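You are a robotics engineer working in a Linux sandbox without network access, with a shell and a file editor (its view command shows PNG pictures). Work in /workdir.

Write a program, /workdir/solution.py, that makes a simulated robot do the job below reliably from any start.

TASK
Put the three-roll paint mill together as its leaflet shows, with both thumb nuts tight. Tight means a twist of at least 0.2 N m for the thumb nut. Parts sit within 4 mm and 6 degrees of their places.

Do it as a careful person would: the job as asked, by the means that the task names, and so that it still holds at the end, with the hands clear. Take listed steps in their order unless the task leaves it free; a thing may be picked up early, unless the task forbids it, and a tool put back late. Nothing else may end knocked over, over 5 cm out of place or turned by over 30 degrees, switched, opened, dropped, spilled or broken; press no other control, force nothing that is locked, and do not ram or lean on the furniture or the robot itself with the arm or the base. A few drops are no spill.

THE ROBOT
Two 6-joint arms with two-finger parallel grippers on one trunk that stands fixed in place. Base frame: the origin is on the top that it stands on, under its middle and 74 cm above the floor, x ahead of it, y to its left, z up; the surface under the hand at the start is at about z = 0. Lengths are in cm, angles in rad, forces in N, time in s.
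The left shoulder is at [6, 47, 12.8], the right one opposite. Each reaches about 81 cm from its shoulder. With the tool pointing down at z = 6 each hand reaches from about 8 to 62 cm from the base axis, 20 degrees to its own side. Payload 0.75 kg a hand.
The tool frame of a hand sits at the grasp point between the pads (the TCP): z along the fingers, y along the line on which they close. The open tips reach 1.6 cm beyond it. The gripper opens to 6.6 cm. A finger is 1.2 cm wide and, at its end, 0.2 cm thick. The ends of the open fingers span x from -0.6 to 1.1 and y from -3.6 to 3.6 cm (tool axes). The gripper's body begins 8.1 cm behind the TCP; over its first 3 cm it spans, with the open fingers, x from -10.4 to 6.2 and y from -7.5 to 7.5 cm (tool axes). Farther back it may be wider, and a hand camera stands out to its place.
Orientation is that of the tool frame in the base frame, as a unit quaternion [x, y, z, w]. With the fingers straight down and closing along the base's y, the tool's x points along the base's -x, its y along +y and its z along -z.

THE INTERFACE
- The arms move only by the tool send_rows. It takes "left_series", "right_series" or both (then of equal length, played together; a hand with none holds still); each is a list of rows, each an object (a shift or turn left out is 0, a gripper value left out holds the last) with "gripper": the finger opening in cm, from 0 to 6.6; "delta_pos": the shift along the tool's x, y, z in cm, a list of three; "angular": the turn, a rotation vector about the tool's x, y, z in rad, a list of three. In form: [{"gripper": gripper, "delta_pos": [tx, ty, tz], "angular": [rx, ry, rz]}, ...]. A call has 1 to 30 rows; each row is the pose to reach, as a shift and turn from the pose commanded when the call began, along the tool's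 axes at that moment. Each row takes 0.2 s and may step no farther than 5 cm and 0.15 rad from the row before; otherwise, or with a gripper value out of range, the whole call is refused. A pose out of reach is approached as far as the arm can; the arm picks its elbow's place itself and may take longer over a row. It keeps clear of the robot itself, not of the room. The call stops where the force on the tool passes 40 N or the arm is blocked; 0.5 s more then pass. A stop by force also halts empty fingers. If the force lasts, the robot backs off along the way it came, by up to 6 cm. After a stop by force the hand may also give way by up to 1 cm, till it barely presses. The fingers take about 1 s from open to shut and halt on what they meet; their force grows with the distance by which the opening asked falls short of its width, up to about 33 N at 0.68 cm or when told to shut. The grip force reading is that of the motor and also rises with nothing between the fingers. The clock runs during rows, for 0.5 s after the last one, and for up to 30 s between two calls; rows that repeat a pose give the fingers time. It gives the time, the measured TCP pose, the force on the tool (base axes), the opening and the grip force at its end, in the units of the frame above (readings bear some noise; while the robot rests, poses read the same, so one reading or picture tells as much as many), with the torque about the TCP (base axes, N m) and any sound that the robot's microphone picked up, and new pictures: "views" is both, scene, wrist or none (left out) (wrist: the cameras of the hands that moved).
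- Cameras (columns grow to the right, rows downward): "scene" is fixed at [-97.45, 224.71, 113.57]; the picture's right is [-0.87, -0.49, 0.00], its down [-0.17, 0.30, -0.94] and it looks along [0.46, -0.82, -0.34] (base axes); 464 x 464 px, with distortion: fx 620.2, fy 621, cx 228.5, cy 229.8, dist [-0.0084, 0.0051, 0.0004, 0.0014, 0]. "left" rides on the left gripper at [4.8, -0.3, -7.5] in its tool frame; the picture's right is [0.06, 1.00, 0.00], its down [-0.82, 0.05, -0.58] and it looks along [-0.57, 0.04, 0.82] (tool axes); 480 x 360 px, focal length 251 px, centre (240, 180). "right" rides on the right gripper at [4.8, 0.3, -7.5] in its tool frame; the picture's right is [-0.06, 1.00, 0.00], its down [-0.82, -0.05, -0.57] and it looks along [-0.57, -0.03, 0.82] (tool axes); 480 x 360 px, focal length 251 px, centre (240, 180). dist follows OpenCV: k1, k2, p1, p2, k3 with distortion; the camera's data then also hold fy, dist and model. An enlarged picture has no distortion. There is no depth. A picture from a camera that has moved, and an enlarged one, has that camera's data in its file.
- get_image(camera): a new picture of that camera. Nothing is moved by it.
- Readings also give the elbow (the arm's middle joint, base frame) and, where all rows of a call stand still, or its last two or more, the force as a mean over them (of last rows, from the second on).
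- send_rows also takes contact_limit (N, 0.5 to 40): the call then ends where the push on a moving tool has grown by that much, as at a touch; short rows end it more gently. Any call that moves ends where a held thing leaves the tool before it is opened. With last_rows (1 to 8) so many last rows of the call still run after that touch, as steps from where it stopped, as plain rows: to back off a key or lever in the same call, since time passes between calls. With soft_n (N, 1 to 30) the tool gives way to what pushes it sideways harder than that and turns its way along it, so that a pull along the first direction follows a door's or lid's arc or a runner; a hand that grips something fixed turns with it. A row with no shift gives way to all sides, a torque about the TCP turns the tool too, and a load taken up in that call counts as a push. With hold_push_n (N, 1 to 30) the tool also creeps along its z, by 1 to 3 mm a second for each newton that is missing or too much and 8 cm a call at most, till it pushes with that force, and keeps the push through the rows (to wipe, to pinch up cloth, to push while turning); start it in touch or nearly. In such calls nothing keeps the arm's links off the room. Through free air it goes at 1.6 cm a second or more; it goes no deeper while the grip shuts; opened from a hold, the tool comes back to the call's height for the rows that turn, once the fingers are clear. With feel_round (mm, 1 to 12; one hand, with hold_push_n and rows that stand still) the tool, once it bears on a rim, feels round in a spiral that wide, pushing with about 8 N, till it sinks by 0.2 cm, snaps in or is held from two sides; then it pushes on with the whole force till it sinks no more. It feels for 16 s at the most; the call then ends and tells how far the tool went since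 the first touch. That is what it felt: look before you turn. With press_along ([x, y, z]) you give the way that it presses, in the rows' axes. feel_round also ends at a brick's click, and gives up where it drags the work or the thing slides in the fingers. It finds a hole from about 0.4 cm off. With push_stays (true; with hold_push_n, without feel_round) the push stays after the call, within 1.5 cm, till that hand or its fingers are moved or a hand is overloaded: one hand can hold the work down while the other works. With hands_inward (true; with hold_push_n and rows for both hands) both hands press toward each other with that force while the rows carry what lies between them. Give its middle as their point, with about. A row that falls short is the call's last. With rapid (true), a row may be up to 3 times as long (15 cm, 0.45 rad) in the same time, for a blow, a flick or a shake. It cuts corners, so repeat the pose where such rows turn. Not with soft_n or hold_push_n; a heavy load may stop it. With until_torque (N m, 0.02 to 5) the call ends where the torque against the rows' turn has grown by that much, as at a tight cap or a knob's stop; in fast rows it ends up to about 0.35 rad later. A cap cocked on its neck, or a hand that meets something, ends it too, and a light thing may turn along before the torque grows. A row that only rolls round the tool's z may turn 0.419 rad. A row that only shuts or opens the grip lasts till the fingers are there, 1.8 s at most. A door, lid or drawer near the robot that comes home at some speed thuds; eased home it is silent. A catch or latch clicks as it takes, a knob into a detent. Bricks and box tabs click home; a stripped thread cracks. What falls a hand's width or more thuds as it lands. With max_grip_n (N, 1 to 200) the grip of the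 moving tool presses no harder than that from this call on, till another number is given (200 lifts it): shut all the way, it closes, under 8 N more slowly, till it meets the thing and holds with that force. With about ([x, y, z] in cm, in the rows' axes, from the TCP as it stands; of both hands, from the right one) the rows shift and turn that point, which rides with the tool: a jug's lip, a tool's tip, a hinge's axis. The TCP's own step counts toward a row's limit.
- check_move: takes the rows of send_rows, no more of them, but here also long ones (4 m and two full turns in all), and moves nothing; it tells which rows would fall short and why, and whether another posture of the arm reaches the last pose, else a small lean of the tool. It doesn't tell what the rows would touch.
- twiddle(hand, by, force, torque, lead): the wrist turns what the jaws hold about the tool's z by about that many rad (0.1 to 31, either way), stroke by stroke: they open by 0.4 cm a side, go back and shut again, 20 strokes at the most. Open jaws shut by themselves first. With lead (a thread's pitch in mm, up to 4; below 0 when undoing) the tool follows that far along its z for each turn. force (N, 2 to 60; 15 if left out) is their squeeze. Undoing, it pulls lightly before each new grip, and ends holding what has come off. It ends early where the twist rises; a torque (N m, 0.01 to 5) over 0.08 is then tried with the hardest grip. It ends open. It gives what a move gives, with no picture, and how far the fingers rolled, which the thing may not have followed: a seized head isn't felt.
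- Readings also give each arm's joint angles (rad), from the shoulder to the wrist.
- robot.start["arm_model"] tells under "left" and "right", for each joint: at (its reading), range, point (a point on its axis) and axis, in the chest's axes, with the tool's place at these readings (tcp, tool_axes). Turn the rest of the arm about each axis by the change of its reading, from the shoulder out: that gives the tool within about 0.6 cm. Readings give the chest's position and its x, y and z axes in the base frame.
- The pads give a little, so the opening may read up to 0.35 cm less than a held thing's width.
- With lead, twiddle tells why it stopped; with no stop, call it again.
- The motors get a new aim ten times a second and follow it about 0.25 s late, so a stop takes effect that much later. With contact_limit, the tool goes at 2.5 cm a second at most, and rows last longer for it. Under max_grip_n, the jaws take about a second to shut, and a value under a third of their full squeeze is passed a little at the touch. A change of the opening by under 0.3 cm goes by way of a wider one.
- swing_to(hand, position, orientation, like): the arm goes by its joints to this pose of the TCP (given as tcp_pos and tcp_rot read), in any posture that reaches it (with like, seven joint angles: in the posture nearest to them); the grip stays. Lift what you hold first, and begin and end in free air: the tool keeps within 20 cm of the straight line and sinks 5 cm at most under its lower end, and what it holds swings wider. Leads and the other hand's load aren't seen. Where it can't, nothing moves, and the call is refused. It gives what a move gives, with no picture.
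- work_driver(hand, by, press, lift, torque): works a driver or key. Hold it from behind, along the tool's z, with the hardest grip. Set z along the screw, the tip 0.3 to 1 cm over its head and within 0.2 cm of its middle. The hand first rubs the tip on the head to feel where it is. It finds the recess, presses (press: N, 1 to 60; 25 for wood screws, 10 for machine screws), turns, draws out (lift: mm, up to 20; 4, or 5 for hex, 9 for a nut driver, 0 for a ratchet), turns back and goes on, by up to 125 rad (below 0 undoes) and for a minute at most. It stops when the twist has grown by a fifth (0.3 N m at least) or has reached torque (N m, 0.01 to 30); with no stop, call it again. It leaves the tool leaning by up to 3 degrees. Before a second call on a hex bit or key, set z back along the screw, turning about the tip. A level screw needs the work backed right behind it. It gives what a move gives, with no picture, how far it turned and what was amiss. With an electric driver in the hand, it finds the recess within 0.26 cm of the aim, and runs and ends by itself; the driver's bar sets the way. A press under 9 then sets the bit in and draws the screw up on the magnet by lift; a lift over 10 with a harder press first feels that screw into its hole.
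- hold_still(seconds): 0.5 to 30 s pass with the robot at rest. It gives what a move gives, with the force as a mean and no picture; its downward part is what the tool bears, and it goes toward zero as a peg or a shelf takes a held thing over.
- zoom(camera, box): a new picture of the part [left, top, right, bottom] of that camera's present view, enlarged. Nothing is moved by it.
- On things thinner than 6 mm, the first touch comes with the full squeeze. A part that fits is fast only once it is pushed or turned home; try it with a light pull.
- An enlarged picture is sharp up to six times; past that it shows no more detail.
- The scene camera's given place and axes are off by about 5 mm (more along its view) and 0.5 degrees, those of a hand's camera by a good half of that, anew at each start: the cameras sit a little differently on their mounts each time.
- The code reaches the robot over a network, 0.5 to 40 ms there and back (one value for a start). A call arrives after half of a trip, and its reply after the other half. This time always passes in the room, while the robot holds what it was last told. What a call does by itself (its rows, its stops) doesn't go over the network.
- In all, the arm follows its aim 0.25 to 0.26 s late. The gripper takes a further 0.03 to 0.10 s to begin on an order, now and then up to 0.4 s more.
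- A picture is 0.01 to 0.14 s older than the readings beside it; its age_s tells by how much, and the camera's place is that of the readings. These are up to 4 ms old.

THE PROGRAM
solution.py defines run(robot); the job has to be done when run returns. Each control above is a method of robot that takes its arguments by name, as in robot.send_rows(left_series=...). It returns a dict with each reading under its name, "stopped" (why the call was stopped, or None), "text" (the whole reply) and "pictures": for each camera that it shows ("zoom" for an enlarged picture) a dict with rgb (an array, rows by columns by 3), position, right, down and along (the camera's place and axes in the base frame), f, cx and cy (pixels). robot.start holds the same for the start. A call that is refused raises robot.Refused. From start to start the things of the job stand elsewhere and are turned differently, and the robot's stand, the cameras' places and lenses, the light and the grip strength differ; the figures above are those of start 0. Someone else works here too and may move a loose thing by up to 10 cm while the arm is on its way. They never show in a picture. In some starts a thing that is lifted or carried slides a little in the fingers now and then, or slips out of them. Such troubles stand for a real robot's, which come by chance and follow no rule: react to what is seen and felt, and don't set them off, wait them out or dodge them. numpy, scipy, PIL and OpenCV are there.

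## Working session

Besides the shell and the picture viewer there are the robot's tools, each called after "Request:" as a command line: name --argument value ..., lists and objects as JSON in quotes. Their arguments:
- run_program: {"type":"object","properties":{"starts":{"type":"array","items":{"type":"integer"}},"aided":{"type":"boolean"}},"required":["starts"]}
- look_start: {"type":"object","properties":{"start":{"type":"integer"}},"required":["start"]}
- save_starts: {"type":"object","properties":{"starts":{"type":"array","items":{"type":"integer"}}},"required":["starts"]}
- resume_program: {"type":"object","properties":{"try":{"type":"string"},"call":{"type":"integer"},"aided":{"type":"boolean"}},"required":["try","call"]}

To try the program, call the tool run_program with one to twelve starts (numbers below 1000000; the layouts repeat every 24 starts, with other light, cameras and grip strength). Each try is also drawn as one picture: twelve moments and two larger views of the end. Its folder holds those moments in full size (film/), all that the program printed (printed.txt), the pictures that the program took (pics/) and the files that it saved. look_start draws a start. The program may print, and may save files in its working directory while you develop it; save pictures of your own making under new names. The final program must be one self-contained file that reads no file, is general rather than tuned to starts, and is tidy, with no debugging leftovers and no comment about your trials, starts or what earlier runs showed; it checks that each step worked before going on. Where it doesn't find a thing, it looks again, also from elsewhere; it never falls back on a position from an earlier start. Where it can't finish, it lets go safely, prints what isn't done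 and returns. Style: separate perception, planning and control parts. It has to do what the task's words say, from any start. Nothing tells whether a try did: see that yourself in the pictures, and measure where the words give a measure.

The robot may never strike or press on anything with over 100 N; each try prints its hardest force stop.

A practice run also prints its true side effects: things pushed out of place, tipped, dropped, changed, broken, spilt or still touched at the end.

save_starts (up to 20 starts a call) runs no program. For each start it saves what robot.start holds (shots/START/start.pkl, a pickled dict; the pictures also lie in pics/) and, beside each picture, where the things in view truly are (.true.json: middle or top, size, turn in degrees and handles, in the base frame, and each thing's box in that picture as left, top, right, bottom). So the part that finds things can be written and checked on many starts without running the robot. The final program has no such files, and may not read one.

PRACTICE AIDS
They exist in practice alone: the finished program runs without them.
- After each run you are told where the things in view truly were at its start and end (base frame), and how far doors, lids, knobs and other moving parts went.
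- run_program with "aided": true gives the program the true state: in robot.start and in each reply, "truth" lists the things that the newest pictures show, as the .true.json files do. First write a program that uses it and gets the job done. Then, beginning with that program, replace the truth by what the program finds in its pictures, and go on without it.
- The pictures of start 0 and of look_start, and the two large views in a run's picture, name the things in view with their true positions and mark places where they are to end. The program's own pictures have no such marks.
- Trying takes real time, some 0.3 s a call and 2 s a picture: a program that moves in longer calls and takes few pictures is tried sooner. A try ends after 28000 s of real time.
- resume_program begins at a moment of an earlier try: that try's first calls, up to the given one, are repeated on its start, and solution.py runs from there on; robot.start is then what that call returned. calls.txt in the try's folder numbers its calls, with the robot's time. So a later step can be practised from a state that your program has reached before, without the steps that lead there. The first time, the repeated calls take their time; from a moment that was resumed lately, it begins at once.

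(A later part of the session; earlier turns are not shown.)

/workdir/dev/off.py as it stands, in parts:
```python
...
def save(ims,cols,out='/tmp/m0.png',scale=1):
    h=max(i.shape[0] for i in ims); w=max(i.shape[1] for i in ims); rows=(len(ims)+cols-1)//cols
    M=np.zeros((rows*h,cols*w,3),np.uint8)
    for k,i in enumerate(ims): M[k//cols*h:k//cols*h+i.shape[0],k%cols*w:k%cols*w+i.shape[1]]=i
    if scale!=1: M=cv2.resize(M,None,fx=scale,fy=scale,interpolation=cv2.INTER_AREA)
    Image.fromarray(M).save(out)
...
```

```bash
cd /workdir; cat src/i_hands.py
```

```text
# ======================================================================================
# Control: taking parts and putting them in place
# ======================================================================================

SLIDE, FAR_SLIDE = spread((0.25, 0.05, 0.25), (1, 4, 1)), spread((0.7, 0.1, 0.7), (5, 6, 5))
PUSH = 0.55


def rubbing(inner, outer, turns=3):
    """Points of a flat spiral from one radius to another."""
    angles = np.arange(12 * turns) * np.pi / 6
    return np.linspace(inner, outer, len(angles))[:, None] * np.column_stack([np.cos(angles), np.sin(angles)])


class Handler(Cell):
    """Takes, carries and puts one part at a time, and checks each of these steps."""

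    def joints_at(self, arm, *tools):
        """The joints for the first of these poses that is in reach and has room."""
        room = self.room(arm)
        for tool in tools:
            joints = arm.linkage.solve(tool, 0.03)
            if joints is not None and room(joints) > -0.3:
                return joints
        raise Trouble("the %s hand has no room there" % arm.hand)

    def measure(self, arm, thing, doubt, hidden=None):
        """Fit a part near its place in a close look.  Returns its pose on the bench, None if it is not
        there, and `hidden` if the place can't be seen."""
        shape, place = thing.kind.shape, self.world.place_of(thing)
        sight = arm.look(apply(place, shape.corners))
        camera, _, camera_doubt = self.calibration.expect(sight.camera)
        guess, others = inv(camera) @ place, sight.placed(self.world.scene([thing]))
        doubt = turned_about_centre(doubt, shape, place) + carry(camera_doubt, inv(guess))
        fit = seek_shape(shape, guess, doubt, sight.views, others)
        agreement, shown = sight.agreement(shape, fit.place, others)
        if fit.score > np.interp(agreement, (-0.2, 0.6), (0.48, 0.25)):
            return camera @ fit.place
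        return hidden if shown < 0.2 else None

    def follow_part(self, arm, thing, doubt):
        """Correct a loose part's place from the hand that is on its way to it."""
        place = self.measure(arm, thing, doubt, thing.place)
        if place is None:
            raise Trouble("the %s does not show where it was" % thing.kind.name)
        thing.place = place

    def check_hold(self, arm):
        """Make sure that the part is still between the fingers."""
        arm.check_width(arm.width, arm.held.kind.name)

    def fit_held(self, arm, doubt, swung=False):
        """See how the part lies in the hand, where it may also have swung far.  doubt is given at the
        fingertips, in the tool's axes.  Returns the sight, and whether the part was made out in it."""
        self.check_hold(arm)
        sight, mount, shape = arm.look(), self.calibration.mount(arm.hand), arm.held.kind.shape
        tips, others = pose((FINGER_MIDDLE, 0, 1)), sight.placed(self.world.scene())

        def fit_at(pivot, doubt):
            in_hand = tips @ pose(rotation=rot(Y * pivot * DEG)) @ inv(tips) @ arm.in_hand
            return seek_shape(shape, inv(mount) @ in_hand, carry(doubt, inv(in_hand) @ tips), sight.views, others)

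        fit = fit_at(0, doubt)
        if swung and fit.score < 0.45:
            slid = max((fit_at(pivot, FAR_SLIDE) for pivot in range(-48, 49, 12)), key=lambda fit: fit.score)
            fit = slid if slid.score > max(0.45, fit.score + 0.15) and slid.count > 0.6 * fit.count else fit
        if fit.score > 0.3:
            arm.in_hand = mount @ fit.place
        return sight, fit.score > 0.3

    def review(self, arm, doubt):
        """See anew where the held part and the frame are."""
        sight, seen = self.fit_held(arm, doubt, swung=True)
        if not seen:
            raise Trouble("the %s does not show in the hand as it was taken" % arm.held.kind.name)
        self.fit_frame(arm, sight, 0.3)

    def reach_in(self, arm, tool, kind, short=0.45):
        """Bring the open fingers round a part, along their axis, and at most so far short of the tool's pose."""
        for aim in (tool @ pose(-1.8 * Z), tool):
            arm.line(aim, stride=0.6, pressing=True)
            if gap(arm.tool, aim)[0] < 0.9 and arm.force < arm.HELD_BACK:
                arm.settle(aim, 0.15, 4)
            if (np.abs((inv(aim) @ arm.tool)[:3, 3]) > (0.6, 0.6, short)).any():
                raise Trouble("the fingers met something on their way to the %s" % kind.name)

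    def take(self, thing, take):
        arm, grip = take.arm, take.grip
        self.park(arm.other)

        def tool(back=0.0):
            return thing.place @ grip.tool @ pose(-Z * back)

        self.world.tries.append((arm, tool()))
        thing.handled = True
        cramped = Room(self.world, arm, FULL_OPENING, without=[thing]).of_hand(tool(RETREAT)) < 1.0
        arm.grip(take.opening if cramped else FULL_OPENING)
        self.go(arm, self.joints_at(arm, tool(HOVER), tool(RETREAT)))
        self.follow_part(arm, thing, thing.doubt)
        arm.settle(tool(RETREAT), 0.2)
        self.follow_part(arm, thing, thing.doubt / 4)
        arm.settle(tool(RETREAT), 0.2, opening=take.opening)
        self.reach_in(arm, tool(), thing.kind)
        arm.grip(0)
        arm.held, arm.width, thing.held = thing, grip.width, True
        arm.in_hand = shifted(inv(grip.tool), (inv(arm.tool) @ tool())[:3, 3] * (1, 0, 1))
        self.check_hold(arm)
        self.lift(arm, take.way_out)
        self.calibration.loosen(arm.hand, 0.3 * DEG)
        self.fit_held(arm, spread((0.2, 0.07, 0.2), (1.5, 4, 1.5)), swung=True)

    def lift(self, arm, shifts):
        """Draw the held part out by some shifts.  If it does not come, it is let go where it is."""
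        start = arm.tool
        try:
            for shift in shifts:
                arm.line(shifted(start, shift), stride=0.8)
        except Trouble:
            if gap(arm.tool, start)[0] < 1.0:
                self.let_go(arm)
            raise

    def let_go(self, arm):
        """Open the fingers a little, draw them back, and open them fully."""
        thing = arm.held
        thing.place, thing.held, arm.held = arm.tool @ arm.in_hand, False, None
        arm.grip(min(FULL_OPENING, arm.width + RELEASE))
        self.calibration.loosen(arm.hand, 0.3 * DEG)
        self.withdraw(arm)

    def withdraw(self, arm):
        """Back an empty hand out along its fingers, till it has room to open."""
        room, wide = self.room(arm), Room(self.world, arm, FULL_OPENING, beside=arm.other.joints)
        for _ in range(6):
            back = arm.tool @ pose(-2 * Z)
            joints = arm.linkage.solve(back, 0.02)
            if wide.of_hand(arm.tool) > 2.0 or joints is None or room(joints) < min(-0.3, room(arm.joints) - 0.3):
                break
            arm.line(back)
        if wide.of_hand(arm.tool) < 0.3:
            self.park(arm)
        arm.grip(FULL_OPENING)

    def set_down(self, arm, place):
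        """Put the held part on the bench."""
        def tool(height):
            return shifted(place, height * Z) @ inv(arm.in_hand)

        self.world.tries.append((arm, tool(0)))
        self.go(arm, self.joints_at(arm, tool(5), tool(3)))
        self.fit_held(arm, SLIDE, swung=True)
        arm.settle(tool(2), 0.3)
        self.lower(arm, place)
        self.let_go(arm)

    def lower(self, arm, place):
        """Lower the held part toward a pose, and on till it rests."""
        self.feel_in(arm, place, Z, -3, lambda height: 0)
        arm.line(arm.tool)

    def slide(self, arm, place):
        """Slide the held part along its support."""
        arm.settle(shifted(place, SKIM * Z) @ inv(arm.in_hand), 0.15, 3, stride=0.6)
        arm.line(place @ inv(arm.in_hand))
        self.let_go(arm)

    def bring(self, arm, seat):
        """Carry the held part to the start of its way in, and see where the frame is on the way."""
        kind = arm.held.kind

        def tool(shift):
            return self.calibration.frame() @ shifted(seat, shift) @ inv(arm.in_hand)

        lookouts = kind.detour[:1] or [kind.way_in + height * Z for height in (8, 6, 4, 2, 1)]
        self.go(arm, self.joints_at(arm, *map(tool, lookouts)))
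        self.review(arm, SLIDE)
        for shift in kind.detour[1:]:
            arm.line(tool(shift))
        arm.settle(tool(kind.way_in), 0.2)
        self.review(arm, SLIDE)

    def feel_in(self, arm, aim, way, short, rubs):
        """Push the held part lightly along -way till it is `short` of its aim.  Where it is held up,
        rub it round in widening circles, as often as `rubs` allows for the height that is left."""
        across = np.array([X, np.cross(way, X)]) if abs(way[2]) > 0.5 else np.array([Z, np.cross(way, Z)])

        def offset():
            shift = (arm.tool @ arm.in_hand - aim)[:3, 3]
            return shift @ way, across @ shift

        height, spot, bias, stalls = offset()[0], np.zeros(2), np.zeros(2), 0
        while height > short + 0.1 and stalls <= rubs(height):
            sink = max(height - PUSH - 0.08 * stalls, short - (0.2 if short else PUSH))
            rub = rubbing(0.15 * stalls, 0.15 * stalls + 0.25) if stalls else []
            path = [shifted(aim, (spot + bias + shift) @ across + sink * way) @ inv(arm.in_hand) for shift in (*rub, 0)]
            arm.trace([between(arm.tool, path[0], 0.5)] + path, pressing=True)
            before, (height, aside) = height, offset()
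            if np.linalg.norm(aside) > 1.1:
                return
            if stalls and before - height > 0.3 * PUSH:
                self.fit_held(arm, SLIDE / 4)
                (height, spot), bias, stalls = offset(), np.zeros(2), 0
            else:
                stalls += before - height < 0.2 * PUSH or stalls > 0
                bias = (bias + 0.6 * (spot - aside)).clip(-0.35 - 0.15 * stalls, 0.35 + 0.15 * stalls)

    def misfit(self, kind, place, seat):
        """How far a part is from a seat: along its way in, across it, and by what angle."""
        local = inv(self.calibration.frame()) @ place
        shift, way = apply(local, kind.shape.centre) - apply(seat, kind.shape.centre), unit(kind.way_in)
        turn = rotvec((inv(seat) @ local)[:3, :3])
        return shift @ way, np.linalg.norm(np.cross(shift, way)), np.linalg.norm(turn * kind.matters)

    def push_home(self, arm, seat, short):
        """Push the held part to its seat, or so far in that it will fall the rest of the way."""
        kind = arm.held.kind
        if kind.way_in[2] == 0:
            short = -0.35  # its weight does not help it in, so it is pushed till it is felt to stop

        def rubs(height):
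            return 0 if height < 0.3 else 1 if height < kind.fall + 0.4 else 3

        for _ in range(3):
            frame = self.calibration.frame()
            way, aim = frame[:3, :3] @ kind.way_in, frame @ seat
            arm.settle(shifted(aim, way) @ inv(arm.in_hand), 0.12)
            for _ in range(2):
                self.feel_in(arm, aim, unit(way), short, rubs)
                self.fit_held(arm, SLIDE / 4)
                left, across, angle = self.misfit(kind, arm.tool @ arm.in_hand, seat)
                if angle < 4 * DEG:
                    break
                arm.line(shifted(aim, (left + 0.3) * unit(way)) @ inv(arm.in_hand))
            if left < kind.fall + 0.4 and across < 0.6 and angle < 6 * DEG:
                return
            arm.line(shifted(arm.tool, way - left * unit(way)), stride=0.8)
            arm.settle(shifted(aim, way) @ inv(arm.in_hand), 0.2)
            self.review(arm, SLIDE)
        raise Trouble("the %s does not go into its place" % kind.name)

    def is_in(self, kind, place, seat, above):
        left, across, angle = self.misfit(kind, place, seat)
        return -0.35 < left < 0.35 + above and across < 0.4 and angle < 5 * DEG + 0.1 * above

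    def sits(self, thing, above=0.0):
        """Look whether a part that was let go is in its seat, or at most so far above it."""
        middle = apply(self.world.place_of(thing), thing.kind.shape.centre)
        arm = nearest(self.arms, middle)
        for spin in (0, 1.3, -1.3):
            if self.visit(arm, middle, 20, spin):
                self.fit_frame(arm, arm.look(), 0.3)
                place = self.measure(arm, thing, spread((0.3, 0.3, 0.3 + above / 2), 3))
                if place is not None:
                    thing.place = place
                    if self.is_in(thing.kind, place, thing.seat, above):
                        return True
        return False
```

```bash
cd /workdir; cat src/j_job.py; sed -n 355,378p solution.py; sed -n 550,612p solution.py; sed -n 1505,1640p solution.py
```

```text
# ======================================================================================
# Control: the leaflet's steps
# ======================================================================================


class Job(Fitter):
    """Works through the leaflet, and takes a step up anew when it has gone wrong."""

    ATTEMPTS = 12

    def __init__(self, robot):
        super().__init__(robot)
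        self.pending = [(kind, seat) for kind in LEAFLET_ORDER for seat in kind.seats]
        self.troubles = Trouble, robot.Refused, ValueError  # the last from a fit that has nothing to go by
        self.spins = itertools.cycle((1.2, -1.2, 0, 0.6, -0.6))  # so that each search has other views

    def prepare(self):
        sights = self.calibrate(self.right) + self.calibrate(self.left)
        self.survey(sights + self.scan())

    def pick_part(self, kind, seat):
        """The loose part of a kind that lies handiest; if none is known, the bench is searched again."""
        if not self.world.loose(kind):
            self.survey(self.scan(next(self.spins)), handled=True)
        if not self.world.loose(kind):
            raise Trouble("no %s is to be seen" % kind.name)
        goal = (self.calibration.frame() @ seat)[:3, 3]
        return min(self.world.loose(kind), key=lambda thing: np.linalg.norm(thing.centre - goal))

    def relay(self, thing, seat, limit=np.inf):
        """Move a loose part to a handier place, if that costs less than the limit.  Returns whether it did."""
        transfer = plan_move(self.world, self.arms, thing, seat, limit)
        if transfer:
            self.take(thing, transfer.take)
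            (self.slide if transfer.sliding else self.set_down)(transfer.take.arm, transfer.place)
        return bool(transfer)

    def make_way(self, thing, seat, cost):
        """Move a part whose take is cramped, or else the neighbour that is in the way, if that is better
        than a take of this cost.  Returns whether something was moved."""
        if self.relay(thing, seat, CRAMPED):
            return True
        other = hindrance(self.world, self.arms, thing)
        if other:
            self.locate(other)
        return other and self.relay(other, other.kind.seats[0], CRAMPED) or self.relay(thing, seat, cost)

    def take_out(self, thing):
        """Move a loose part till a look shows that it is out of the frame."""
        for _ in range(4):
            self.locate(thing)
            if not on_frame(self.world, thing):
                return
            if not self.relay(thing, thing.kind.seats[0]):
                break
        raise Trouble("the %s does not come out of the frame" % thing.kind.name)

    def clear_frame(self):
        """Find all rolls, and take out what lies in the frame before they shut it in."""
        for kind in ROLLS:
            self.pick_part(kind, kind.seats[0])
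        for thing in self.world.loose():
            if on_frame(self.world, thing) or thing.handled and thing.kind in ROLLS:
                self.take_out(thing)

    def mount(self, kind, seat):
        """Bring a part of a kind to a seat, and let go of it there."""
        thing = self.pick_part(kind, seat)
        for _ in range(5):
            self.locate(thing)
            if self.is_in(kind, thing.place, seat, NUT_RUN * (kind is NUT)):
                thing.seat = seat
                return thing
            transfer = plan_transfer(self.world, self.arms, thing, seat)
            cost = transfer.take.cost if transfer else np.inf
            if cost < CRAMPED or not self.make_way(thing, seat, cost):
                break
            transfer = None
        if transfer is None:
            raise Trouble("no hand can bring the %s to its place" % kind.name)
        arm = transfer.take.arm
        self.take(thing, transfer.take)
        self.world.tries.append((arm, self.calibration.frame() @ transfer.seat @ transfer.take.grip.tool))
        self.bring(arm, transfer.seat)
        if kind is NUT:
            self.start_nut(arm, transfer.seat)
        else:
            self.push_home(arm, transfer.seat, transfer.short)
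        thing.seat = transfer.seat
        self.let_go(arm)
        return thing

    def fill(self, kind, seat):
        """One step of the leaflet: mount a part, tighten it if it is a nut, and see that it sits."""
        thing = self.world.seated_at(seat) or self.mount(kind, seat)
        if not self.sits(thing, NUT_RUN * (kind is NUT)):
            thing.seat = None
            raise Trouble("the %s does not sit in its place" % kind.name)
        if kind is NUT:
            self.square_comb(seat)
            self.tighten(seat)
            if not self.sits(thing):
                raise Trouble("the thumb nut has not run down to its comb")

    def put_aside(self, arm):
        """Lift the held part out of wherever it is, and set it down on the bench."""
        thing, grip = arm.held, Grip(inv(arm.in_hand), arm.width)
        thing.place = arm.tool @ arm.in_hand
        if self.room(arm)(arm.joints) < 1.0:
            self.lift(arm, plan_way_out(self.world, arm, thing, grip) or [3 * Z])
        slants = [slant(thing.kind.rest_for(grip, rank) @ grip.tool) for rank in range(len(thing.kind.rests))]
        rank = np.argmin(np.maximum(slants, 0.9 + EASE))
        transfer = plan_set_down(self.world, self.arms, thing, thing.kind.seats[0], [Take(arm, grip, 0, [], 0)], rank)
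        if transfer is None:
            raise Trouble("there is no place to put the %s down" % thing.kind.name)
        self.set_down(arm, transfer.place)

    def note_loss(self, arm):
        """A part has slipped out: it is taken to lie under the hand, till a look shows where."""
        thing, place = arm.held, arm.tool @ arm.in_hand
        self.let_go(arm)
        if not on_frame(self.world, thing):
            thing.place = shifted(place, -Z * apply(place, thing.kind.points)[:, 2].min())

    def recover(self):
        """After a trouble: put down what is held, and free the hands."""
        for arm in self.arms:
            if arm.held is None:
                self.withdraw(arm)
            elif arm.holds(arm.width):
                self.put_aside(arm)
            else:
                self.note_loss(arm)

    def persist(self, step, *arguments):
        """Do a step, and after a trouble do it anew."""
        for attempt in range(self.ATTEMPTS):
            try:
                if attempt:
                    self.recover()
                return step(*arguments)
            except self.troubles as trouble:
                print("Trouble:", trouble)
        raise Trouble("a step has failed %d times" % self.ATTEMPTS)

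    def assemble(self):
        self.persist(self.prepare)
        self.persist(self.clear_frame)
        while self.pending:
            self.persist(self.fill, *self.pending[0])
            print("In place:", self.pending.pop(0)[0].name)
        for kind in (HOPPER, CHUTE):  # these only rest on their pins, so they get a last look
            self.pending = [(kind, kind.seats[0])]
            self.persist(self.fill, *self.pending[0])
        self.pending = []

    def wind_up(self):
        """Free the hands and park them.  A part that can't be put aside is lowered till it rests."""
        regardless = contextlib.suppress(*self.troubles)
        with regardless:
            self.recover()
        for arm in self.arms:
            if arm.held:
                with regardless:
                    self.lower(arm, shifted(arm.tool @ arm.in_hand, -arm.tool[2, 3] * Z))
                with regardless:
                    self.let_go(arm)
            with regardless:
                self.persist(self.park, arm)


def run(robot):
    job = Job(robot)
    try:
        job.assemble()
    except Exception as trouble:  # whatever it is, the hands have to let go safely
        print("Giving up:", trouble)
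    job.wind_up()
    missing = [kind.name for kind, _ in job.pending]
    print("Not done: " + ", ".join(missing) if missing else "The mill is put together and both nuts are tight.")
    solids = [box((-7.0, 0.8), (-4.5, 4.5), (-0.42, -0.11), SHEET)]
    for s in (-1, 1):
        solids += [box((-7.0, 0.39), (s * 4.22, s * 4.5), (-0.11, 1.39), SHEET),
                   Cylinder(1, s * 4.5, s * 6.6, 0.4, STEEL, trust=4.0)]
    return Shape(solids)


def crank_shape():
    """The origin is in the hub's inner face; y points toward the mill and the arm hangs down."""
    return Shape([Cylinder(1, -2.0, 0, 1.1, BLUE), box((-0.6, 0.6), (-0.88, -0.21), (-4.97, -0.9), BLUE),
                  Cylinder(1, -4.7, -0.88, 0.68, WOOD, (0, 0, -4.43), 0.4),
                  box((-0.56, 0.56), (-2.01, 0.01), (-0.56, 0.56), HOLE, 0.5)])


def post_shape():
    """The wooden post on which the crank waits, in the crank's axes."""
    return Shape([box((-0.89, 0.89), (0.02, 1.38), (-6.48, 1.5), WOOD), box((-2, 2), (-1.2, 2), (-7.25, -6.48), WOOD),
                  box((-0.48, 0.48), (-2, 0.02), (-0.48, 0.48), STEEL, 0)])


def rack_shape():
    """The ribbed board that rolls may lie on."""
    return Shape([box((-10.4, 10.4), (-3.55, 3.55), (0, 1.4), WOOD)]
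                 + [box((x - 0.3, x + 0.3), (-3.55, 3.55), (1.4, 2.05), WOOD, 0.5) for x in np.linspace(-9, 9, 6)])
def chute_grips():
    for side, lean, wall, x in itertools.product(SIDES, LEANS, SIDES, (-3.8, -6, -1.2)):
        yield pinch((x, wall * 4.36, 0.7), Y * side, -Z, 0.5, 0.28, lean, 0.2 * abs(x + 3.8),
                    use=MOUNTS if x == -3.8 else LIFTS)


def crank_grips():
    """Across its hub, or else by its handle.  On its side it is turned by that on to the hub's inner face."""
    for side in SIDES:
        for lean in LEANS[:3]:
            yield pinch((0, -1.0, 0), X * side, -Z, 0.6, 2.2, lean, 0.5 * (side < 0))
        for angle in (40, 48, 90):
            yield pinch((0, -1.25, 0), X * side, -rot(X * angle * DEG)[:, 2], 0.55, 2.2, 0.0, 0.8,
                        use=MOUNTS if angle < 90 else LIFTS)
        for flank, angle in itertools.product(SIDES, (38, 52, 90)):
            approach = rot(Z * flank * angle * DEG)[:, 1]
            yield pinch((0, -2.0, -4.43), Z * side, approach, 0.25 if angle < 90 else 0.45, 1.54, use=LIFTS, spare=1.4)
        for turn in turns_about(Y, (0, 45, 90, 135)):
            yield pinch((0, -3.0, -4.43), turn[:3, 2] * side, Y, 0.6, 1.54, cost=0.3, use=LIFTS)


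def roll_kind(name, left_gear, right_gear, slot, balance):
    return Kind(name, roll_shape(left_gear, right_gear), [pose((slot * PITCH, 0, ROLL_HEIGHT))],
                turns_about(Y, (0, -15, 15, -30, 30)), roll_grips(left_gear, right_gear, balance), (0, 0, 6.2), 1.9)


TWO_GEAR_ROLL = roll_kind("two-gear roll", (2.72, BLACK), (1.46, BRASS), 0, 0.4)
BRASS_GEAR_ROLL = roll_kind("brass-gear roll", None, (2.72, BRASS), 1, -0.7)
BLACK_GEAR_ROLL = roll_kind("black-gear roll", (1.46, BLACK), None, -1, 0.3)
COMB = Kind("bearing comb", comb_shape(), [pose((0, y, COMB_TOP - 2.6)) for y in (COMB_Y, -COMB_Y)], [pose()],
            comb_grips(), (0, 0, 2.6), 0.5, rests=([pose()], turns_about(X, (90, -90)), turns_about(Y, [-172.5])))
NUT = Kind("thumb nut", nut_shape(), [pose((STUD_X, y, COMB_TOP)) for y in (COMB_Y, -COMB_Y)],
           turns_about(Z, range(0, 360, 30)), nut_grips(), (0, 0, 2.5),
           rests=[turns_about(Y, [angle]) for angle in (0, 90, 180)])
HOPPER = Kind("hopper", hopper_shape(), [pose((PIN_X, 0, COMB_TOP - 1.14))], turns_about(Z, (0, 180)),
              hopper_grips(), (0, 0, 2.0), rests=[turns_about(Y, [angle]) for angle in (0, 78.5, 180)])
CHUTE = Kind("apron chute", chute_shape(), [pose(CHUTE_PIN, rot(-Y * CHUTE_SLOPE))], [pose()],
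             chute_grips(), (0, 0, 3.3))
CRANK = Kind("crank", crank_shape(), [pose(DRIVE)], [pose()], crank_grips(), (0, -2.9, 0),
             detour=[(0, 5, 10), (0, -4.4, 10), (0, -4.4, 0)], rests=(turns_about(X, [-87]), turns_about(Y, (86, -86))))
ROLLS = [TWO_GEAR_ROLL, BRASS_GEAR_ROLL, BLACK_GEAR_ROLL]
LEAFLET_ORDER = [*ROLLS, COMB, NUT, HOPPER, CHUTE, CRANK]

# What else the arms must keep off: the robot's own mast and arm bases, and, in the mill's axes, the
# walls of the room's corner and the rear of the next work place.
TRUNK = Shape([Cylinder(2, 0, 8.5, 4.7, BLACK),
               Polyhedron([(x + dx, y, z) for x, z in ((0, 8), (-16, 60)) for dx in (-2.5, 2.5) for y in (-2.5, 2.5)],
                          BLACK)])
ARM_BASE = Shape([Cylinder(2, -12.8, -11.8, 10.5, BLACK), Cylinder(2, -11.8, 4, 6.8, BLACK),
                  box((-19, 0), (-5.5, 5.5), (-12.8, -4.5), BLACK)])
WALLS = Shape([box((-200, 200), (-100, -60.5), (0, 200), TABLE), box((43, 100), (-200, 200), (0, 200), TABLE),
               prism(1, 36, 200, [(16.7, 0), (30, 26.5), (43, 26.5), (43, 0)], TABLE)])

# The leaflet leans back from its foot, which runs along y, and stands on a flap.
BOARD = Shape([prism(1, -21, 21, [(0, 0), (13.3, 26.5), (13.6, 26.5), (0.3, 0)], PAPER)])
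LEAFLET = Shape([prism(1, -21, 21, [(0, 0), (13.3, 26.5), (19.3, 0)], PAPER)])
CRANK_ON_POST = Shape(CRANK.shape.solids + POST.solids)


# ======================================================================================
# Perception: fitting shapes to pictures
# ======================================================================================

    def __init__(self, arm, grip, opening, way_out, cost):
        self.arm, self.grip, self.opening, self.way_out, self.cost = arm, grip, opening, way_out, cost


class Transfer:
    """A take, and where the part goes: to a seat, short of which it is let go if the fingers have
    no room there, or else to a place on the bench, to which it is carried or slid."""

    def __init__(self, take, seat=None, short=0.0, place=None, sliding=False):
        self.take, self.seat, self.short, self.place, self.sliding = take, seat, short, place, sliding


def ways_out(world, thing):
    """Ways to lift a part, the simplest first.  One that lies under something is first drawn aside."""
    pegs = [world.fixtures.get(POST), world.calibration.frame() @ CRANK.seats[0]]
    if thing.kind is CRANK and any(peg is not None and gap(thing.place, peg)[0] < 2.5 for peg in pegs):
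        off = thing.place[:3, :3] @ CRANK.way_in
        return [[off, off + 5 * Z]]
    sides = [length * rot(Z * (heading(thing.place) + angle))[:, 0]
             for length in (1.5, 3, 4.5) for angle in np.arange(8) * np.pi / 4]
    return ([[height * Z] for height in (5, 8, 11, 14)]
            + [[side + 0.3 * Z, side + height * Z] for side in sides for height in (5, 13)])


def plan_way_out(world, arm, thing, grip):
    tool = thing.place @ grip.tool
    room = Room(world, arm, grip.width, apply(inv(grip.tool), thing.kind.points), [thing])
    least = min(0, line_room(room, tool, tool, 1)) - 0.15
    for clear, way in itertools.product((1.2, 0.4), ways_out(world, thing)):
        poses = [tool] + [shifted(tool, shift) for shift in way]
        if line_room(room, poses[-1], poses[-1], 1) > clear + grip.droop and all(
                line_room(room, a, b, 2 + int(gap(a, b)[0] / 0.8)) > least for a, b in itertools.pairwise(poses)):
            return way
    return None


def plan_take(world, arm, thing, grip, lifting=True):
    """How an arm can take a part with a grip, or None.  A lack of room adds to the cost."""
    tool = thing.place @ grip.tool
    shut = line_room(Room(world, arm, grip.width, without=[thing]), tool, tool, 1)
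    choices = []
    for spare in (spare for spare in (2.0, 1.4, 0.9) if spare <= grip.spare and shut > -0.1):
        opening = min(FULL_OPENING, grip.width + spare)
        least = min(shut, line_room(Room(world, arm, opening, without=[thing]), tool, tool @ pose(-Z * HOVER), 6))
        if least > -0.1:
            choices.append((2 * max(0, 0.5 - least) + 10 * max(0, 0.05 - least) + 0.3 * (2.0 - spare), opening))
        if least >= min(shut, 0.5):
            break
    way_out = choices and (plan_way_out(world, arm, thing, grip) if lifting else [SKIM * Z])
    if not way_out:
        return None
    cost, opening = min(choices)
    cost += max(0, -line_room(Room(world, arm, opening, without=[thing], berth=1.2), tool, tool @ pose(-Z * HOVER), 3))
    return Take(arm, grip, opening, way_out, cost + 0.3 * (len(way_out) - 1) + world.tried(arm, tool))


def plan_put(world, arm, thing, grip, seat):
    """How far short of a seat the part has to be let go; None if the hand can't put it there."""
    frame, kind = world.calibration.frame(), thing.kind
    tool, way = frame @ seat @ grip.tool, frame[:3, :3] @ kind.way_in
    room = Room(world, arm, grip.width + RELEASE, without=[thing])
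    for short in np.arange(0, kind.fall + 0.01, 0.1):
        end = shifted(tool, short * unit(way))
        if line_room(room, end, end, 1) > -0.05:
            least = min(line_room(room, end, shifted(tool, way + 1.5 * Z), 5),
                        line_room(room, end, end @ pose(-Z * RETREAT)))
            return short if least > -0.05 else None
    return None


def plan_transfer(world, arms, thing, seat, limit=np.inf):
    """The cheapest way for one hand to take a part and put it in a seat, or None."""
    kind, choices = thing.kind, []
    for arm, grip in itertools.product(arms, kind.grips):
        take = thing.place @ grip.tool
        if grip.use == MOUNTS and slant(take) < 1.0 and arm.linkage.solve(take, 0.06) is not None:
            for turn in kind.turns:
                put = world.calibration.frame() @ seat @ turn @ grip.tool
                joints = arm.linkage.solve(put, 0.06)
                if joints is not None:
                    strain = 0.05 * abs(joints[5]) + 2 * max(0, 0.9 - joints[2]) + 0.5 * world.tried(arm, put)
                    choices.append((grip.cost + slant(take) + slant(put) + strain, arm, grip, seat @ turn))
    best, takes = None, {}
    for cost, arm, grip, turned in sorted(choices, key=lambda choice: choice[0]):
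        if cost >= limit:
            break
        if (arm, grip) not in takes:
            takes[arm, grip] = plan_take(world, arm, thing, grip)
        take = takes[arm, grip]
        short = plan_put(world, arm, thing, grip, turned) if take and cost + take.cost < limit else None
        if short is not None and cost + take.cost + 0.5 * short < limit:
            best, limit = Transfer(take, turned, short), cost + take.cost + 0.5 * short
    return best


def free_places(world, thing, rest, arms):
    """Poses in which a part can lie on the bench in a rest, the handiest for these arms and roomiest first."""
    frame = world.calibration.frame()
    cells = np.stack(np.meshgrid(np.arange(-4, 72), np.arange(-70, 44), [1.5], indexing="ij"), -1).reshape(76, 114, 3)
    points = cells.reshape(-1, 3)
    reserved = [(kind.shape, shifted(frame @ kind.seats[0], -2 * Z)) for kind in (CHUTE, CRANK)]
    others = [other.distance(apply(inv(place), points), 5) for other, place in world.obstacles([thing]) + reserved]
    free = np.min([points[:, 0] - 2, world.clutter.distance(points) - 1.5, *others], axis=0).reshape(cells.shape[:2])
    spots = cells[12:-12:2, 12:-12:2].reshape(-1, 3) * [1, 1, 0]
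    stretch = np.abs(cdist(spots[:, :2], [arm.linkage.shoulder[:2] for arm in arms]) - 36).max(1)
    choices = []
    for turn in turns_about(Z, range(0, 360, 30)):
        lying = resting(thing.kind.shape, (turn @ rest)[:3, :3])
        index = np.round(spots[:, None] + apply(lying, thing.kind.points) - cells[0, 0]).astype(int)
        room = free[index[..., 0], index[..., 1]].min(1)
        costs = np.maximum(stretch, 12) - 3 * np.minimum(room, 4)
        choices += [(costs[k], shifted(lying, spots[k])) for k in np.flatnonzero(room > 1.5)]
    return [place for _, place in sorted(choices, key=lambda choice: choice[0])]


def eased(kind, place, grip):
    """A resting pose, tipped a little if the tool is then more upright.  The part falls back by itself."""
    tool = place @ grip.tool
    tip = rot(unit(np.cross(tool[:3, 2], -Z)) * np.clip(slant(tool) - 0.65, 0, EASE))
    tipped = pose(place[:3, 3], tip @ place[:3, :3])
    return shifted(tipped, -Z * apply(tipped, kind.shape.corners)[:, 2].min())


def grips_for(kind, rank):
    """The grips with which a part can be put down in a rest of this rank."""
    return [grip for grip in kind.grips if grip.use >= LIFTS and slant(kind.rest_for(grip, rank) @ grip.tool) < 1.1]


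def plan_set_down(world, arms, thing, seat, takes, rank):
    """A place on the bench to which one of these takes can bring a part, in a rest of this rank, and
    from which it can be mounted or turned further."""
    kind, before = thing.kind, thing.place
    mounter = nearest(arms, (world.calibration.frame() @ seat)[:3, 3])
    onward_grips, choices = grips_for(kind, rank - 1) if rank else [], []
    for take in takes[:4]:
        room, count = Room(world, take.arm, take.grip.width + RELEASE, without=[thing], berth=1.5), len(choices)
```

```bash
cd /workdir; python3 - <<'E'
from PIL import Image, ImageDraw
import glob
fs=sorted(glob.glob('runs/070_start5011/pics/*.png'))[-14:]
W=Image.new('RGB',(480*4,360*4))
for i,f in enumerate(fs):
    im=Image.open(f).convert('RGB').resize((480,360)); ImageDraw.Draw(im).text((5,5),f.split('/')[-1],fill=(255,255,0)); W.paste(im,((i%4)*480,(i//4)*360))
W.save('/tmp/m5011.png')
E
ls dev; cat dev/build.py
```

```text
ba0.py
base.py
build.py
cal2.py
cal_finger.py
cal_frame.py
cal_kin0.py
cal_kin1.py
cal_parts.py
ck.sh
ckname.py
d.py
dls.py
e1.py
e2.py
ed.py
ends.py
f.py
flip.py
flip2.py
frameP.pkl
fric.py
kin0.pkl
lag.py
mont.py
moved.py
obs.py
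off.py
plan_all.py
rec.py
rerefind.py
res.py
resurvey.py
shapes0.py
stitch.py
stuck.py
surv.py
tools.py
trace.py
tum.py
tumfp.py
v.py
why.py
x1.py
x2.py
x3.py
x_clear.py
x_drop.py
x_end.py
x_guard.py
x_play.py
x_probe.py
x_sing.py
x_skew.py
import sys,glob
src=''.join(open(f).read().rstrip('\n')+'\n\n\n' for f in sorted(glob.glob('/workdir/src/*.py'))).rstrip('\n')+'\n'
for f in sys.argv[1:]: src+='\n\n'+open('/workdir/dev/'+f+'.py').read()
open('/workdir/solution.py','w').write(src)
```

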